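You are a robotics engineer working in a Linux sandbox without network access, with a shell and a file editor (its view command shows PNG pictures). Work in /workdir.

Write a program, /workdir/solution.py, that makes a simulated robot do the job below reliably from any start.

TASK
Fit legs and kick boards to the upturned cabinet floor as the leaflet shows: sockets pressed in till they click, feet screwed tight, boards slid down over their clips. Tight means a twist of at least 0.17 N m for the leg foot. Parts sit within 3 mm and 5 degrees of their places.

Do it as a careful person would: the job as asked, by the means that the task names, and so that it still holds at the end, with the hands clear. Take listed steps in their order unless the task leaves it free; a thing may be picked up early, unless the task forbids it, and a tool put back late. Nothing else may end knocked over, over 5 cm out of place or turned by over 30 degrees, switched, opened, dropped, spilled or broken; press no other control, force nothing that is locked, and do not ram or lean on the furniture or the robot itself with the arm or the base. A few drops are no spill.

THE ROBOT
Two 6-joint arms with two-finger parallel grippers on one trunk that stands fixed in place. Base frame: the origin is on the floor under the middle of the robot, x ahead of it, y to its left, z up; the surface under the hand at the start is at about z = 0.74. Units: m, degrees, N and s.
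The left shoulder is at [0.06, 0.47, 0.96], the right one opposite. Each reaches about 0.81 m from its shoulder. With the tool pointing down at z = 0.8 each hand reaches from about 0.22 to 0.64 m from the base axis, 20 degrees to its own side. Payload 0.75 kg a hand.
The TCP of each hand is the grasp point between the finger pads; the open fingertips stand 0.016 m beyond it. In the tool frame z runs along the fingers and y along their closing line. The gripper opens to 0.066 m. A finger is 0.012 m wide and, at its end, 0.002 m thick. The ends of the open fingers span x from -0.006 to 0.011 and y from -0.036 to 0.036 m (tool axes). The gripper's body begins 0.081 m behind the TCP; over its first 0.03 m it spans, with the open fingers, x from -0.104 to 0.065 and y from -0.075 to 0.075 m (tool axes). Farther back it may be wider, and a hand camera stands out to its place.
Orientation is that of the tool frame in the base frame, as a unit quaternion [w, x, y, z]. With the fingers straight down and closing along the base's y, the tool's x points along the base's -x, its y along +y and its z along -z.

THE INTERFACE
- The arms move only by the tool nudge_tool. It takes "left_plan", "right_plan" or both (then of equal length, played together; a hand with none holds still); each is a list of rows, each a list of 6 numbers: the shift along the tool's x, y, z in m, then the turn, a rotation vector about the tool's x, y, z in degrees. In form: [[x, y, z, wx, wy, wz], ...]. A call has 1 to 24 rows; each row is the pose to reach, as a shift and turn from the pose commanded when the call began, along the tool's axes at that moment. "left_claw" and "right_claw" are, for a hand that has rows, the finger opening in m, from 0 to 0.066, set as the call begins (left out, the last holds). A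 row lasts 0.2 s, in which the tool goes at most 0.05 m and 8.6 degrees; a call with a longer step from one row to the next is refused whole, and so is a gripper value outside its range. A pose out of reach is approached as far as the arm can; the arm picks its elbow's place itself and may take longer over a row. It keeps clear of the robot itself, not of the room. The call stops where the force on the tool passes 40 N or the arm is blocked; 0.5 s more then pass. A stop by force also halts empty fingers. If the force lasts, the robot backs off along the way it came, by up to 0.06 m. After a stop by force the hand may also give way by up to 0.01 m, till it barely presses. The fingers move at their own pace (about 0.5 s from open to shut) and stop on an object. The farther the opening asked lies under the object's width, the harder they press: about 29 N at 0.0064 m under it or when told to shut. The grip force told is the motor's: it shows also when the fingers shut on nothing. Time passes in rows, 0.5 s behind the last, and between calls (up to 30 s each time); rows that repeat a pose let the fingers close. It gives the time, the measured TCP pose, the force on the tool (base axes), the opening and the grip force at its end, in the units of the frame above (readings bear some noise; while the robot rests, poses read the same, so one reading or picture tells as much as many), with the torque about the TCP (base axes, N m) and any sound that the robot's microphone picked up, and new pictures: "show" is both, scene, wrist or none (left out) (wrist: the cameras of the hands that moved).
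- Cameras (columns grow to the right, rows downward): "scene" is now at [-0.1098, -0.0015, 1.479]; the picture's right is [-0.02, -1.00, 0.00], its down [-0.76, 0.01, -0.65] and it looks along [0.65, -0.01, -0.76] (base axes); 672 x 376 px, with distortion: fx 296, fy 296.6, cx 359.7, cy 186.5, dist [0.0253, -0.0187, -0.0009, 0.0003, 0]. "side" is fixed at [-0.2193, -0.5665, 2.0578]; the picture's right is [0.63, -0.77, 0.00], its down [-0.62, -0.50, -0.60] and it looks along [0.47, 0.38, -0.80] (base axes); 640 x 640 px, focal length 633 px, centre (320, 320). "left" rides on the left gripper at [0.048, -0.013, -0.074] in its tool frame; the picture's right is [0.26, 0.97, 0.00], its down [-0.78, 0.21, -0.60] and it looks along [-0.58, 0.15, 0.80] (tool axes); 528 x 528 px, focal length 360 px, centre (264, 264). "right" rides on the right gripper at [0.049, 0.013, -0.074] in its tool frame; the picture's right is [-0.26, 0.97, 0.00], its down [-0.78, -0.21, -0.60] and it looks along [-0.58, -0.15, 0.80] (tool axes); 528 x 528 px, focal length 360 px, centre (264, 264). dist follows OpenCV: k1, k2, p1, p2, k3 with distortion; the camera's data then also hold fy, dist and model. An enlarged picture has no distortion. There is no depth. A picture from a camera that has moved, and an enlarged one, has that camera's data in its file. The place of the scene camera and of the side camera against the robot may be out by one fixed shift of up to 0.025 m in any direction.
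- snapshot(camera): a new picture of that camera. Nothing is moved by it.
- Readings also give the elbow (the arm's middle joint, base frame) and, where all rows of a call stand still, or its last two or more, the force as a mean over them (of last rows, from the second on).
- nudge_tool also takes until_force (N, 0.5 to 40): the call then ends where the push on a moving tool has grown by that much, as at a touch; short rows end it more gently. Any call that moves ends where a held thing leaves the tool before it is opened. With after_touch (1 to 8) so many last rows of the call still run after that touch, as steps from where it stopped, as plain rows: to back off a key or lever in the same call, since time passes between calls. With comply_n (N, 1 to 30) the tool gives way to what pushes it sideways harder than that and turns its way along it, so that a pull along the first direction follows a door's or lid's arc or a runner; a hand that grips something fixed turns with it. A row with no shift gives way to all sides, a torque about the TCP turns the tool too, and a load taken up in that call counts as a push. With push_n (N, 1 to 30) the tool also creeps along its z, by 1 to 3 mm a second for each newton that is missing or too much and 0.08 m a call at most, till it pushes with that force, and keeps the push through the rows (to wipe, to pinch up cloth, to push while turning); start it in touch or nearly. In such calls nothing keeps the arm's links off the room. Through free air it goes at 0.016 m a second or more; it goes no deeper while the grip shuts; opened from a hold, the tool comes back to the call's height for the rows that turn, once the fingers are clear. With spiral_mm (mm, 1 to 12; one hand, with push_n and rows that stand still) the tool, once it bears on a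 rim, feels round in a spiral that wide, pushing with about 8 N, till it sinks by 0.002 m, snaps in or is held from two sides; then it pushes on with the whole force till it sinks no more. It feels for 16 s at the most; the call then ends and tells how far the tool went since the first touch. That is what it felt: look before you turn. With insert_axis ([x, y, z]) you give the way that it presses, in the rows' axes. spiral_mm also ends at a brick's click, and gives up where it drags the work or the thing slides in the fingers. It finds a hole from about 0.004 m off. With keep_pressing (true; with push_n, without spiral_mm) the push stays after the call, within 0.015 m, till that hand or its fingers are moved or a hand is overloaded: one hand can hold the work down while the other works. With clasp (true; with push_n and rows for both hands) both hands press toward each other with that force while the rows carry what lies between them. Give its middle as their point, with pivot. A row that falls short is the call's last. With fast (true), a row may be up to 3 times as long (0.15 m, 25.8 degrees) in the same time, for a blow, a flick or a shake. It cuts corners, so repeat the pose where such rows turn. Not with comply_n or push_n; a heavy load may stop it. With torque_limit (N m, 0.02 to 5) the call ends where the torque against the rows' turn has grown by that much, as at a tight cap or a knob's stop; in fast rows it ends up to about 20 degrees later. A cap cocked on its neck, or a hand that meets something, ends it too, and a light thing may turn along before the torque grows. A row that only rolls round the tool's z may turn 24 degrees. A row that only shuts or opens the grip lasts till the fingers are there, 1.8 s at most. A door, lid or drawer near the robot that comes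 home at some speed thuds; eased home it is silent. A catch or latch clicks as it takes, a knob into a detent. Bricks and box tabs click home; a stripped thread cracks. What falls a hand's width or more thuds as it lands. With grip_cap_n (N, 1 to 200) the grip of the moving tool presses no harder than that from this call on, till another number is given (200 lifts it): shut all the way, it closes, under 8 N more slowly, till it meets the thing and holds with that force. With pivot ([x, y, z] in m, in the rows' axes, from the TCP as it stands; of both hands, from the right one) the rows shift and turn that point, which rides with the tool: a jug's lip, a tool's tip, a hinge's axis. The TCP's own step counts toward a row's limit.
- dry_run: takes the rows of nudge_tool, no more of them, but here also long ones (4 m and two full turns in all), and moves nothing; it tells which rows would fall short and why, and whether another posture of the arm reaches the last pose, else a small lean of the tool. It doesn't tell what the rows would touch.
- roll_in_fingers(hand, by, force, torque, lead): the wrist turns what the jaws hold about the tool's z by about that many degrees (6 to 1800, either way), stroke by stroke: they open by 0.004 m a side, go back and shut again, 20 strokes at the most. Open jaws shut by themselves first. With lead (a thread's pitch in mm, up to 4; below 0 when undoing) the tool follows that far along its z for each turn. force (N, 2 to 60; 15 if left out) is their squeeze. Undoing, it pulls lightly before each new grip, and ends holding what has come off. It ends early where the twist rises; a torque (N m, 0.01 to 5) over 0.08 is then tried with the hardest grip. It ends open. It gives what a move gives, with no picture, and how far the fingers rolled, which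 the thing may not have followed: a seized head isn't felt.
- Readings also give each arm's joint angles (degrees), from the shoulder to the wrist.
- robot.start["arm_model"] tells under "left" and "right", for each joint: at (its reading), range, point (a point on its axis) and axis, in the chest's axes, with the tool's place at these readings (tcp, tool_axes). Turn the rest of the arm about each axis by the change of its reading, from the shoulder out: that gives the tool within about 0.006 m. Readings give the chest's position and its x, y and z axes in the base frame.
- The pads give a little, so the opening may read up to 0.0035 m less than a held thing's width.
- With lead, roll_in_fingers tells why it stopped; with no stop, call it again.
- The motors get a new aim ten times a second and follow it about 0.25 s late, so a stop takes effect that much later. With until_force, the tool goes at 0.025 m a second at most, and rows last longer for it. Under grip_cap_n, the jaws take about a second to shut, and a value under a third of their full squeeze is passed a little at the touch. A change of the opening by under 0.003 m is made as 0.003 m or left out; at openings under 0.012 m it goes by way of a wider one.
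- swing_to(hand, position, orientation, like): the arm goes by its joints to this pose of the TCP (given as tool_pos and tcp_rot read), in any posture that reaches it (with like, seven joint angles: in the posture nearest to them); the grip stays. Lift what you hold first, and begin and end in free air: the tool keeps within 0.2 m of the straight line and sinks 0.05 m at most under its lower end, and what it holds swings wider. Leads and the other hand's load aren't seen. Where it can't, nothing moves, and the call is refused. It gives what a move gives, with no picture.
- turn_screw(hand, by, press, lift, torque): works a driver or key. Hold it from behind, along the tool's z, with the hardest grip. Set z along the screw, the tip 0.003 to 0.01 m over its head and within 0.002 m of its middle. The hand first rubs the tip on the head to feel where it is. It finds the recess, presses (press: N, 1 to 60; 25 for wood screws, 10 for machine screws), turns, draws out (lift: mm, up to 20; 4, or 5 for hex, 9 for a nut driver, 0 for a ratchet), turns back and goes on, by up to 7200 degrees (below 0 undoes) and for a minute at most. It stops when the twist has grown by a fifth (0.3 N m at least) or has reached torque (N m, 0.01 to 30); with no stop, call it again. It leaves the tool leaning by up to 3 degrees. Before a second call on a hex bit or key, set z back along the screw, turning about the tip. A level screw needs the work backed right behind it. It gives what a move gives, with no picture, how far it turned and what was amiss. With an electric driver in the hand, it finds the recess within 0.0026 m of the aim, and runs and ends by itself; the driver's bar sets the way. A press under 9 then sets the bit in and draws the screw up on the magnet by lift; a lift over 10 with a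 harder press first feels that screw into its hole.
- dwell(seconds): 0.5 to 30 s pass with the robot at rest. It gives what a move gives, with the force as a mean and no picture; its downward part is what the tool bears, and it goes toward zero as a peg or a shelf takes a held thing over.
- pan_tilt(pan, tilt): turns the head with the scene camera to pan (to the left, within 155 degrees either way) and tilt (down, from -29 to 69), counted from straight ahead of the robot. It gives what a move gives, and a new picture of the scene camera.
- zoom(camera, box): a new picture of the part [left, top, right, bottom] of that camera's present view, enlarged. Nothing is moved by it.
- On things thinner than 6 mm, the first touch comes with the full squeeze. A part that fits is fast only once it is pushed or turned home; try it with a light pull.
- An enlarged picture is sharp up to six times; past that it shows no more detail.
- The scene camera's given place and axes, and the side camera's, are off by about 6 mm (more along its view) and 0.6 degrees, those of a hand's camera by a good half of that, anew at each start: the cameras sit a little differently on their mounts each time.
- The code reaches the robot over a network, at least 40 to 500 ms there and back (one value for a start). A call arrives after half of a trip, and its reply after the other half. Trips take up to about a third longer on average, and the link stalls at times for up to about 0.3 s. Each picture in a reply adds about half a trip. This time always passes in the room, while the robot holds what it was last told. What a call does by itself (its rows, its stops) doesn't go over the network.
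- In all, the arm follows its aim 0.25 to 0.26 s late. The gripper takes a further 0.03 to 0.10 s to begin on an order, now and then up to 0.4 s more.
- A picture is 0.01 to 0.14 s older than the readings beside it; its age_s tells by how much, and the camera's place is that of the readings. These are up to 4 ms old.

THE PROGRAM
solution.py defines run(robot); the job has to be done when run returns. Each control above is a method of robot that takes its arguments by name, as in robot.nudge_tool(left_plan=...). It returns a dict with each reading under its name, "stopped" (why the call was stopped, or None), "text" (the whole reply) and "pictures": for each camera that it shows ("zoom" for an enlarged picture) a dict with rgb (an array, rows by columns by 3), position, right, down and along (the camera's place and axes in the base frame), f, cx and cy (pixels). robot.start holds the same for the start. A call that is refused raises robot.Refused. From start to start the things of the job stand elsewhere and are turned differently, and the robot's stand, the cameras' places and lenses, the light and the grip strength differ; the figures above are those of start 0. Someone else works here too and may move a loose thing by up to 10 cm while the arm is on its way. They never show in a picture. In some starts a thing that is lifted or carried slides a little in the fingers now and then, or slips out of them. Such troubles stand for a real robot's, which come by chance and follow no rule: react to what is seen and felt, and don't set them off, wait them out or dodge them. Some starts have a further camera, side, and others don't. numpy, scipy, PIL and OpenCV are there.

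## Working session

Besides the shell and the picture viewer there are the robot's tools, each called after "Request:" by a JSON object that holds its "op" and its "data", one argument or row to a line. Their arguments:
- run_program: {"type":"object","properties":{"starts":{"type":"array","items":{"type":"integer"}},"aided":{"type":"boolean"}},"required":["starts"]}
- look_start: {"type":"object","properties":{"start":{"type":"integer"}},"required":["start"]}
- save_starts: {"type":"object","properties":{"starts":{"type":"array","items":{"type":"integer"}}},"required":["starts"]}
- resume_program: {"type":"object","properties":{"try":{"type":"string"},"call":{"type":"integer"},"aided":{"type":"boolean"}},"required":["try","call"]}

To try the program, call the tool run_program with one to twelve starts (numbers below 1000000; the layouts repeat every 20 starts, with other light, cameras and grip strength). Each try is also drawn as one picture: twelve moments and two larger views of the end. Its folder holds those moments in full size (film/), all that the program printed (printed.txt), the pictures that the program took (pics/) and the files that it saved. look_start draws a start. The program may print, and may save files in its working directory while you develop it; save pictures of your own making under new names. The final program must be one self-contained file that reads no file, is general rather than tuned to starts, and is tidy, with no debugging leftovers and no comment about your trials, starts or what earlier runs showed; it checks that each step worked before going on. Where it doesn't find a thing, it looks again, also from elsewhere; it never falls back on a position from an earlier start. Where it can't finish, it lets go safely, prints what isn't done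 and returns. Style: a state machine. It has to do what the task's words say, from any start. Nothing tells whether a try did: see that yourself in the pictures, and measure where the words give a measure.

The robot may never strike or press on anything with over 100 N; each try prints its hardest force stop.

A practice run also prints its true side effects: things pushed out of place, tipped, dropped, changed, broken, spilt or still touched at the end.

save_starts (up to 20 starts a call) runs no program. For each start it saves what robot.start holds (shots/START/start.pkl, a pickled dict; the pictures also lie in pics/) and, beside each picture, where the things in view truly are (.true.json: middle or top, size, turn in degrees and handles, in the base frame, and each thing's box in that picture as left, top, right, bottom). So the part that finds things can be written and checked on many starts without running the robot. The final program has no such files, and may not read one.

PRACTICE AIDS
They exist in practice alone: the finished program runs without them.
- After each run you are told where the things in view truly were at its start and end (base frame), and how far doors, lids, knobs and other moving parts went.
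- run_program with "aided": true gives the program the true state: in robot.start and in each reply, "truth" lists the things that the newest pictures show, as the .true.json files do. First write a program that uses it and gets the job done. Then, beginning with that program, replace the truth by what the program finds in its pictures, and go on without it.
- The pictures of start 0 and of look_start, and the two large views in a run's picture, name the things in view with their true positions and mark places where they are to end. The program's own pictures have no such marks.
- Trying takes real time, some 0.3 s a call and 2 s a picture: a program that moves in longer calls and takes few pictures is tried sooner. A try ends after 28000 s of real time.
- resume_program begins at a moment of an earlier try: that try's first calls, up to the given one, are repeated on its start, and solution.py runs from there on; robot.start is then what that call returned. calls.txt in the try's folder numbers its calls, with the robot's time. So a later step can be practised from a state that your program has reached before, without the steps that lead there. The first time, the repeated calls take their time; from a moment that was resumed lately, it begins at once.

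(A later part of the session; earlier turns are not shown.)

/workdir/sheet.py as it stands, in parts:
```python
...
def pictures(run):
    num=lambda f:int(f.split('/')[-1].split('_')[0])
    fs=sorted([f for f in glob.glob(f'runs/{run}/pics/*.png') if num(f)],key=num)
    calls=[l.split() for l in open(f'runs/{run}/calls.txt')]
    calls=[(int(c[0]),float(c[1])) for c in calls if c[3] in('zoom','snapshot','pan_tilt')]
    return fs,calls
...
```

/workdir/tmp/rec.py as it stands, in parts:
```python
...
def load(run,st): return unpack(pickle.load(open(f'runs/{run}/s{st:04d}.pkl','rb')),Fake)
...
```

View /workdir/runs/039_start125/film.png

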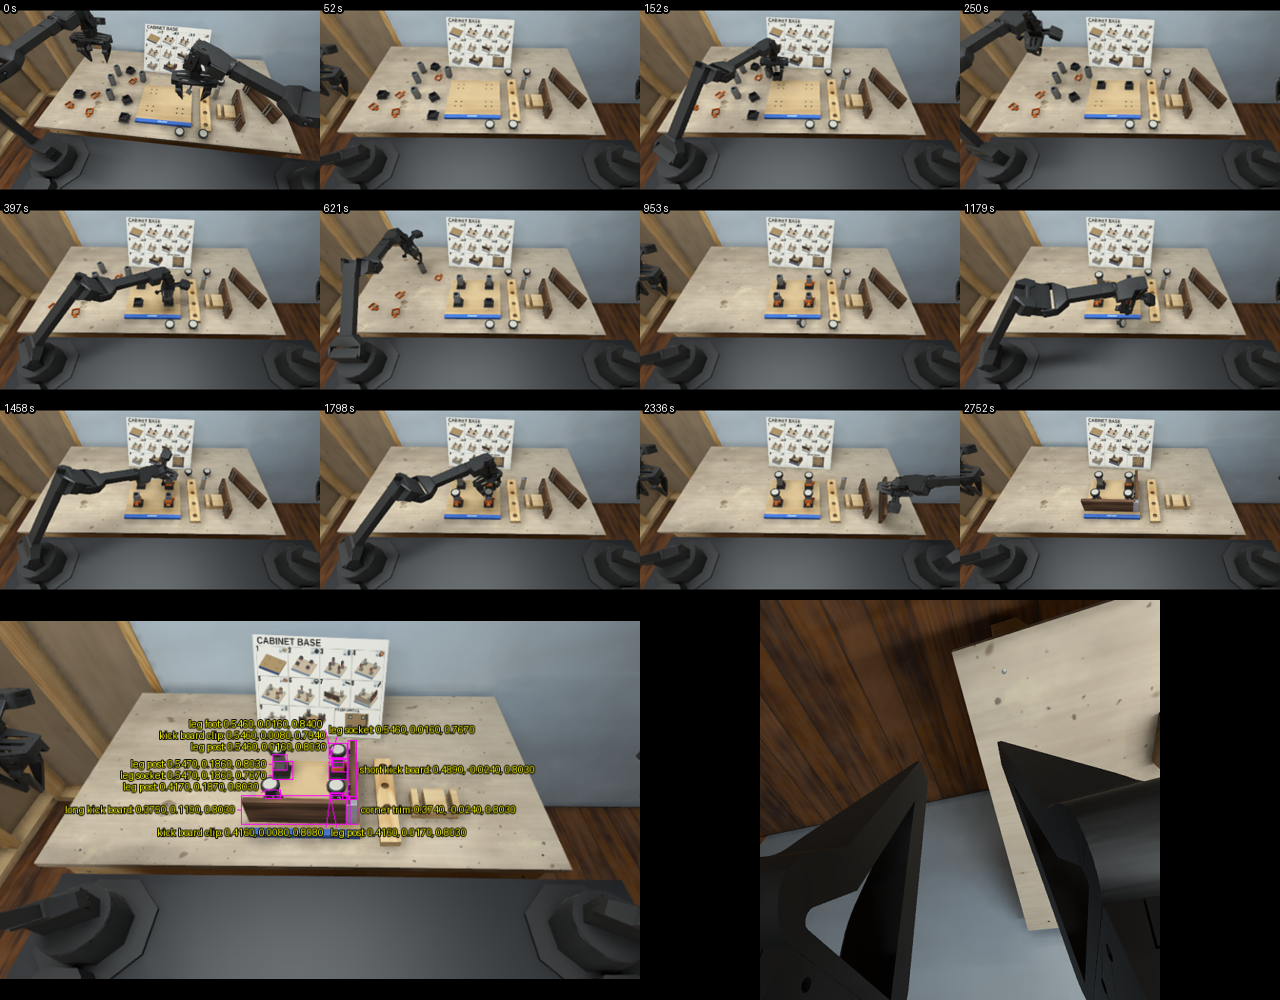

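```bash
cd /workdir && python3 - <<'EOF'
import glob, cv2, numpy as np
tiles=[]
for s in range(120,130):
    im=cv2.imread(sorted(glob.glob(f'runs/039_start{s}/film/*.png'))[-1]); h,w=im.shape[:2]
    c=im[int(.2*h):int(.8*h),int(.3*w):int(.8*w)]
    c=cv2.resize(c,(500,336),interpolation=cv2.INTER_CUBIC); cv2.putText(c,str(s),(6,24),0,.8,(0,0,255),2); tiles.append(c)
tiles+=[np.zeros_like(tiles[0])]*2
cv2.imwrite('tmp/ends.jpg',np.vstack([np.hstack(tiles[i:i+3]) for i in range(0,12,3)]),[1,90])
EOF
for s in 123 125 126; do echo "== $s"; cat runs/039_start$s/printed.txt | head; done
head -c 900 runs/039_start123/calls.txt; echo; grep -n -i -E "left the tool|thud|crack" runs/039_start12*/calls.txt | cut -c1-220 | head -30; cat sheet.py
```

```text
== 123
Setback: the left arm was stopped in row 22 (left hand): the held thing left the tool; the commanded pose is now the measured one.
All parts are fitted.
== 125
Setback: the fingers did not get down beside the post.
Setback: a foot is not where it was.
Setback: the hand was pushed off its line.
Setback: the right arm cannot reach that far.
All parts are fitted.
== 126
Setback: a socket is not where it was.
All parts are fitted.
1 2.5 s swing_to
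2 4.3 s swing_to
3 5.7 s pan_tilt
4 5.8 s zoom
5 6.1 s zoom
6 11.4 s nudge_tool
7 11.6 s snapshot
8 14.2 s nudge_tool
9 14.3 s snapshot
10 16.4 s nudge_tool
11 16.6 s snapshot
12 18.6 s nudge_tool
13 18.7 s snapshot
14 21.0 s nudge_tool
15 21.1 s snapshot
16 24.1 s nudge_tool
17 24.3 s snapshot
18 26.6 s nudge_tool
19 26.8 s snapshot
20 28.8 s nudge_tool
21 29.0 s snapshot
22 31.2 s nudge_tool
23 31.3 s snapshot
24 33.8 s nudge_tool
25 33.9 s snapshot
26 35.8 s nudge_tool
27 35.9 s snapshot
28 39.2 s nudge_tool
29 39.3 s snapshot
30 43.1 s nudge_tool
31 44.8 s nudge_tool
32 48.3 s nudge_tool
33 50.3 s nudge_tool
34 50.4 s snapshot
35 52.5 s nudge_tool
36 52.6 s snapshot
37 55.5 s nudge_tool
38 55.6 s snapshot
39 59.7 s nudge_tool
40 59.9 s snapshot
41 62.7 s nudge_tool
42 62.8 s snapshot
43 67.8 s nudge_tool
44 67.9 s snapshot
45 70.0 s nudge_tool
46 70.1 s snapshot
47 7
"""sheet.py RUN a b [cols] : contact sheet of the pictures taken in calls a..b (or a comma list) -> tmp/s.jpg"""
import sys,glob,json,cv2,numpy as np
def pictures(run):
    num=lambda f:int(f.split('/')[-1].split('_')[0])
    fs=sorted([f for f in glob.glob(f'runs/{run}/pics/*.png') if num(f)],key=num)
    calls=[l.split() for l in open(f'runs/{run}/calls.txt')]
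    calls=[(int(c[0]),float(c[1])) for c in calls if c[3] in('zoom','snapshot','pan_tilt')]
    return fs,calls
if __name__=='__main__':
    fs,calls=pictures(sys.argv[1]); print(len(fs),len(calls))
    if ',' in sys.argv[2]: want=set(map(int,sys.argv[2].strip(',').split(','))); rest=sys.argv[3:]
    else: want=set(range(int(sys.argv[2]),int(sys.argv[3])+1)); rest=sys.argv[4:]
    cols=int(rest[0]) if rest else 4; W=1400//cols
    ims=[]
    for f,(n,t) in zip(fs,calls):
        if n not in want: continue
        I=cv2.imread(f); j=json.load(open(f[:-3]+'json')); s=W/max(I.shape[:2]); I=cv2.resize(I,None,fx=s,fy=s,interpolation=cv2.INTER_AREA)
        C=np.zeros((W,W,3),np.uint8); C[:I.shape[0],:I.shape[1]]=I[:W,:W]
        cv2.putText(C,f"{n} ({f.split('/')[-1].split('_')[0]}) {np.round(np.array(j['position'])*1000).astype(int).tolist()}",(3,14),0,.45,(0,255,255),1); ims.append(C)
    while len(ims)%cols: ims.append(np.zeros((W,W,3),np.uint8))
    cv2.imwrite('tmp/s.jpg',np.vstack([np.hstack(ims[i:i+cols]) for i in range(0,len(ims),cols)]),[1,82])
```

View /workdir/tmp/ends.jpg

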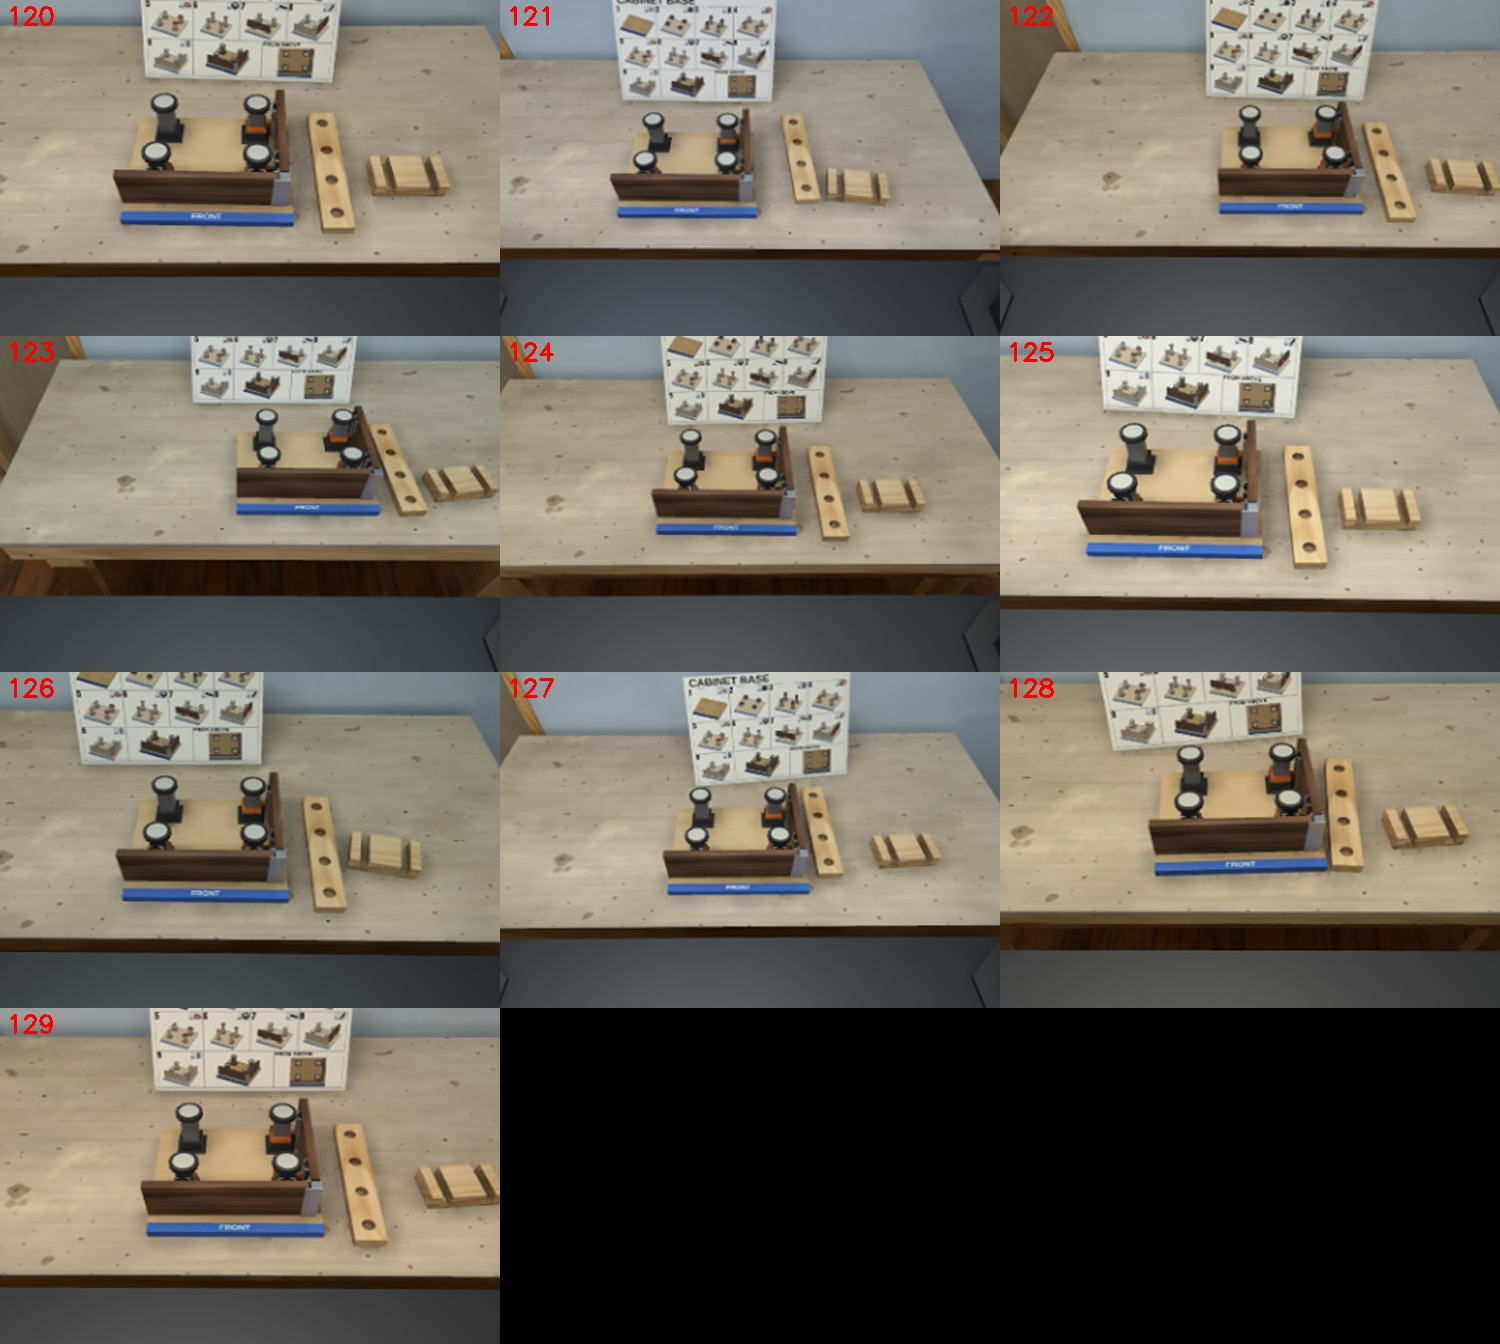

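```bash
cd /workdir && python3 - <<'EOF'
from sheet import pictures
import json,cv2,numpy as np
fs,calls=pictures('039_start123')
head=[json.load(open(f[:-3]+'json'))['position'][2]>1.4 for f in fs]
# a full survey (six or more head pictures in a row) follows a part that went missing
k=0;groups=[]
while k<len(fs):
    if head[k]:
        j=k
        while j<len(fs) and head[j]: j+=1
        groups.append((calls[k][0],calls[j-1][0],j-k,calls[k][1])); k=j
    else: k+=1
print(groups)
EOF
cmp solution.py runs/039_start129/solution.py && echo "solution.py is the tried one"; grep -nE "#" solution.py | cut -c1-150
```

```text
[(3, 5, 3, 5.7), (58, 65, 8, 92.4), (89, 90, 2, 171.9), (108, 109, 2, 216.9), (135, 136, 2, 273.3), (155, 156, 2, 318.7), (180, 181, 2, 368.1), (200, 201, 2, 412.5), (226, 227, 2, 466.2), (254, 255, 2, 531.2), (283, 284, 2, 591.1), (315, 316, 2, 658.5), (335, 336, 2, 715.0), (361, 362, 2, 768.7), (379, 380, 2, 828.8), (406, 407, 2, 883.4), (425, 426, 2, 946.6), (453, 454, 2, 1006.3), (470, 477, 8, 1063.4), (555, 556, 2, 1237.0), (575, 576, 2, 1297.5), (601, 602, 2, 1350.4), (624, 625, 2, 1400.6), (716, 717, 2, 1666.9), (740, 741, 2, 1712.3), (813, 814, 2, 1907.0), (835, 836, 2, 1949.7), (899, 900, 2, 2133.0), (921, 922, 2, 2175.0), (1005, 1006, 2, 2370.4), (1054, 1056, 3, 2470.3), (1073, 1075, 3, 2506.9), (1107, 1110, 4, 2567.4), (1126, 1129, 4, 2603.9), (1163, 1167, 5, 2669.7), (1181, 1187, 7, 2699.3)]
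solution.py is the tried one
27:# ---------------------------------------------------------------- poses
112:# ---------------------------------------------------------------- shapes
286:# ---------------------------------------------------------------- pictures
543:# ---------------------------------------------------------------- arms
739:# ---------------------------------------------------------------- calibration
867:# ---------------------------------------------------------------- things
1281:# The leaflet's steps. Legs are numbered front left, front right, back right, back left.
1446:# ---------------------------------------------------------------- planning
1457:# Where a kind can be pinched: point and width in millimetres, the closing line's turn from y, and extra cost.
1458:# Only the pinches that cost less than 1 are good enough for fitting.
1471:# Where the shut fingertips push a part down, in millimetres.
1475:# The trim goes on leaning, so that the tips of its inner walls are lowest.
1805:# ---------------------------------------------------------------- skills
1828:    # Moving about
1903:    # Fine moves
1969:    # Taking and leaving
2121:    # Fitting
2380:    # Making fast
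2450:# ---------------------------------------------------------------- the job
2515:    # States
```

View /workdir/runs/039_start123/film.png

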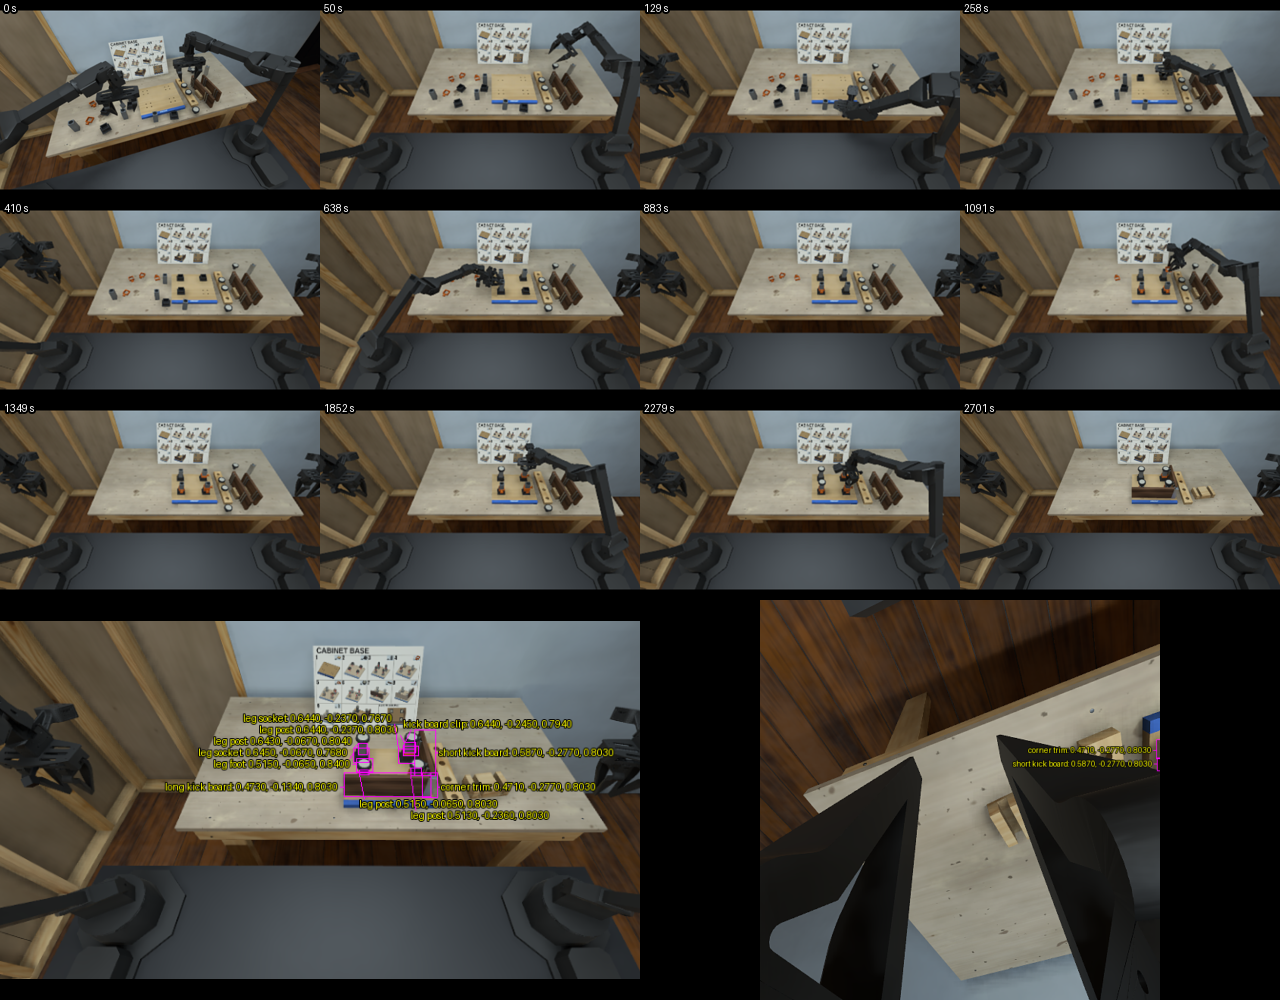

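```bash
cd /workdir && python3 sheet.py 039_start123 453 490 5
```

```text
332 332
```

View /workdir/tmp/s.jpg

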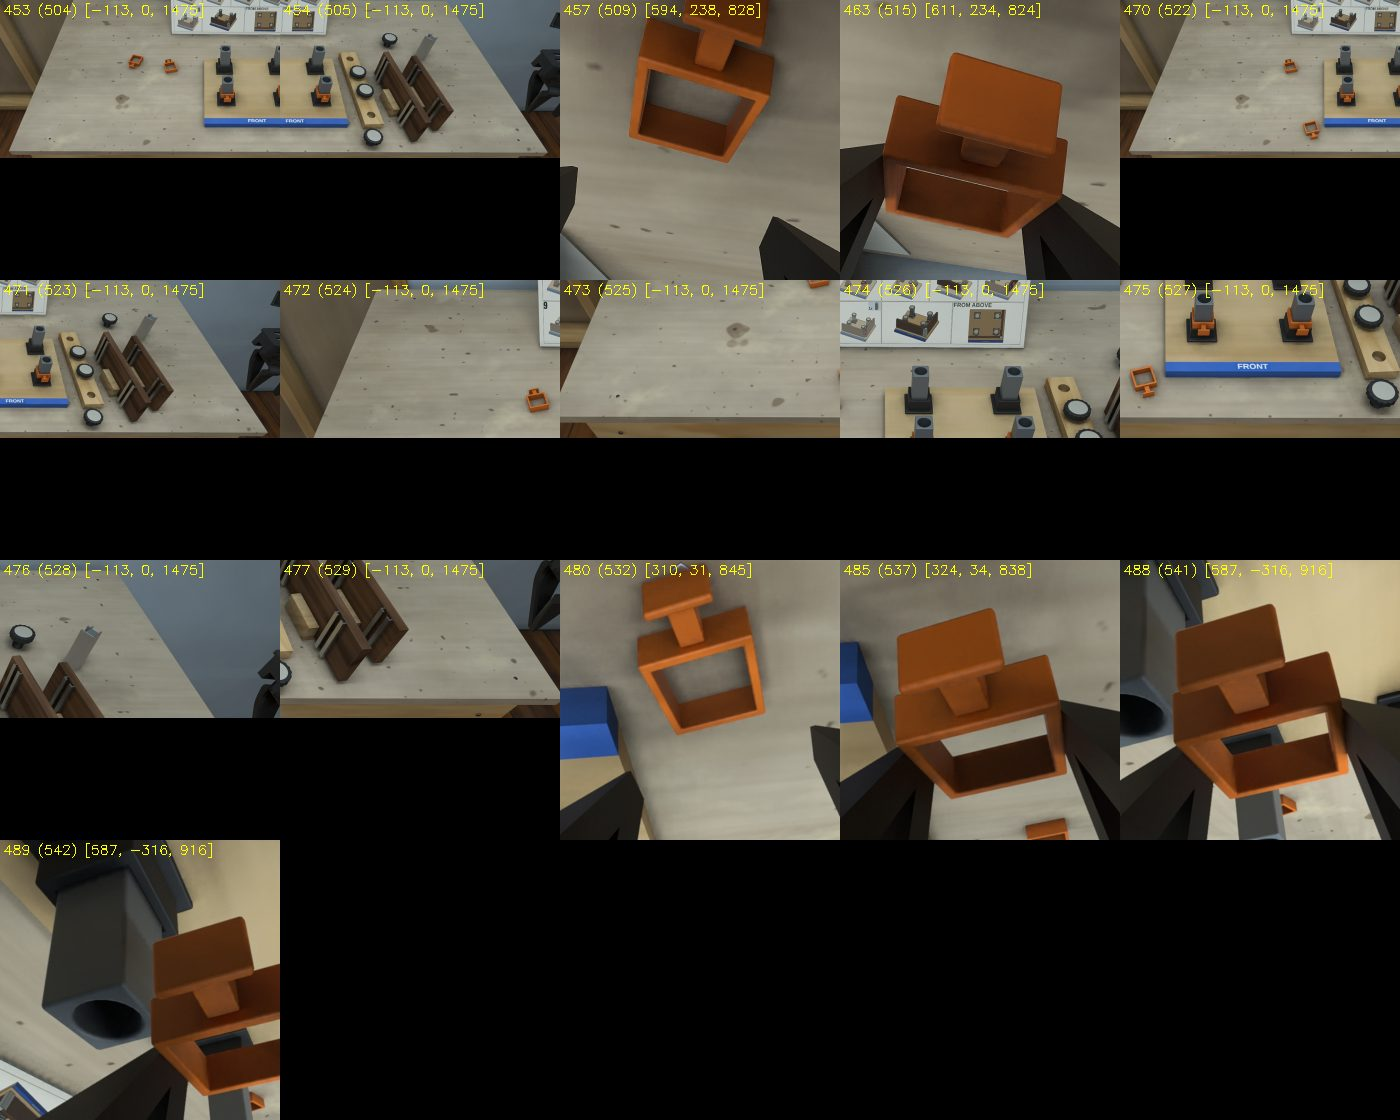

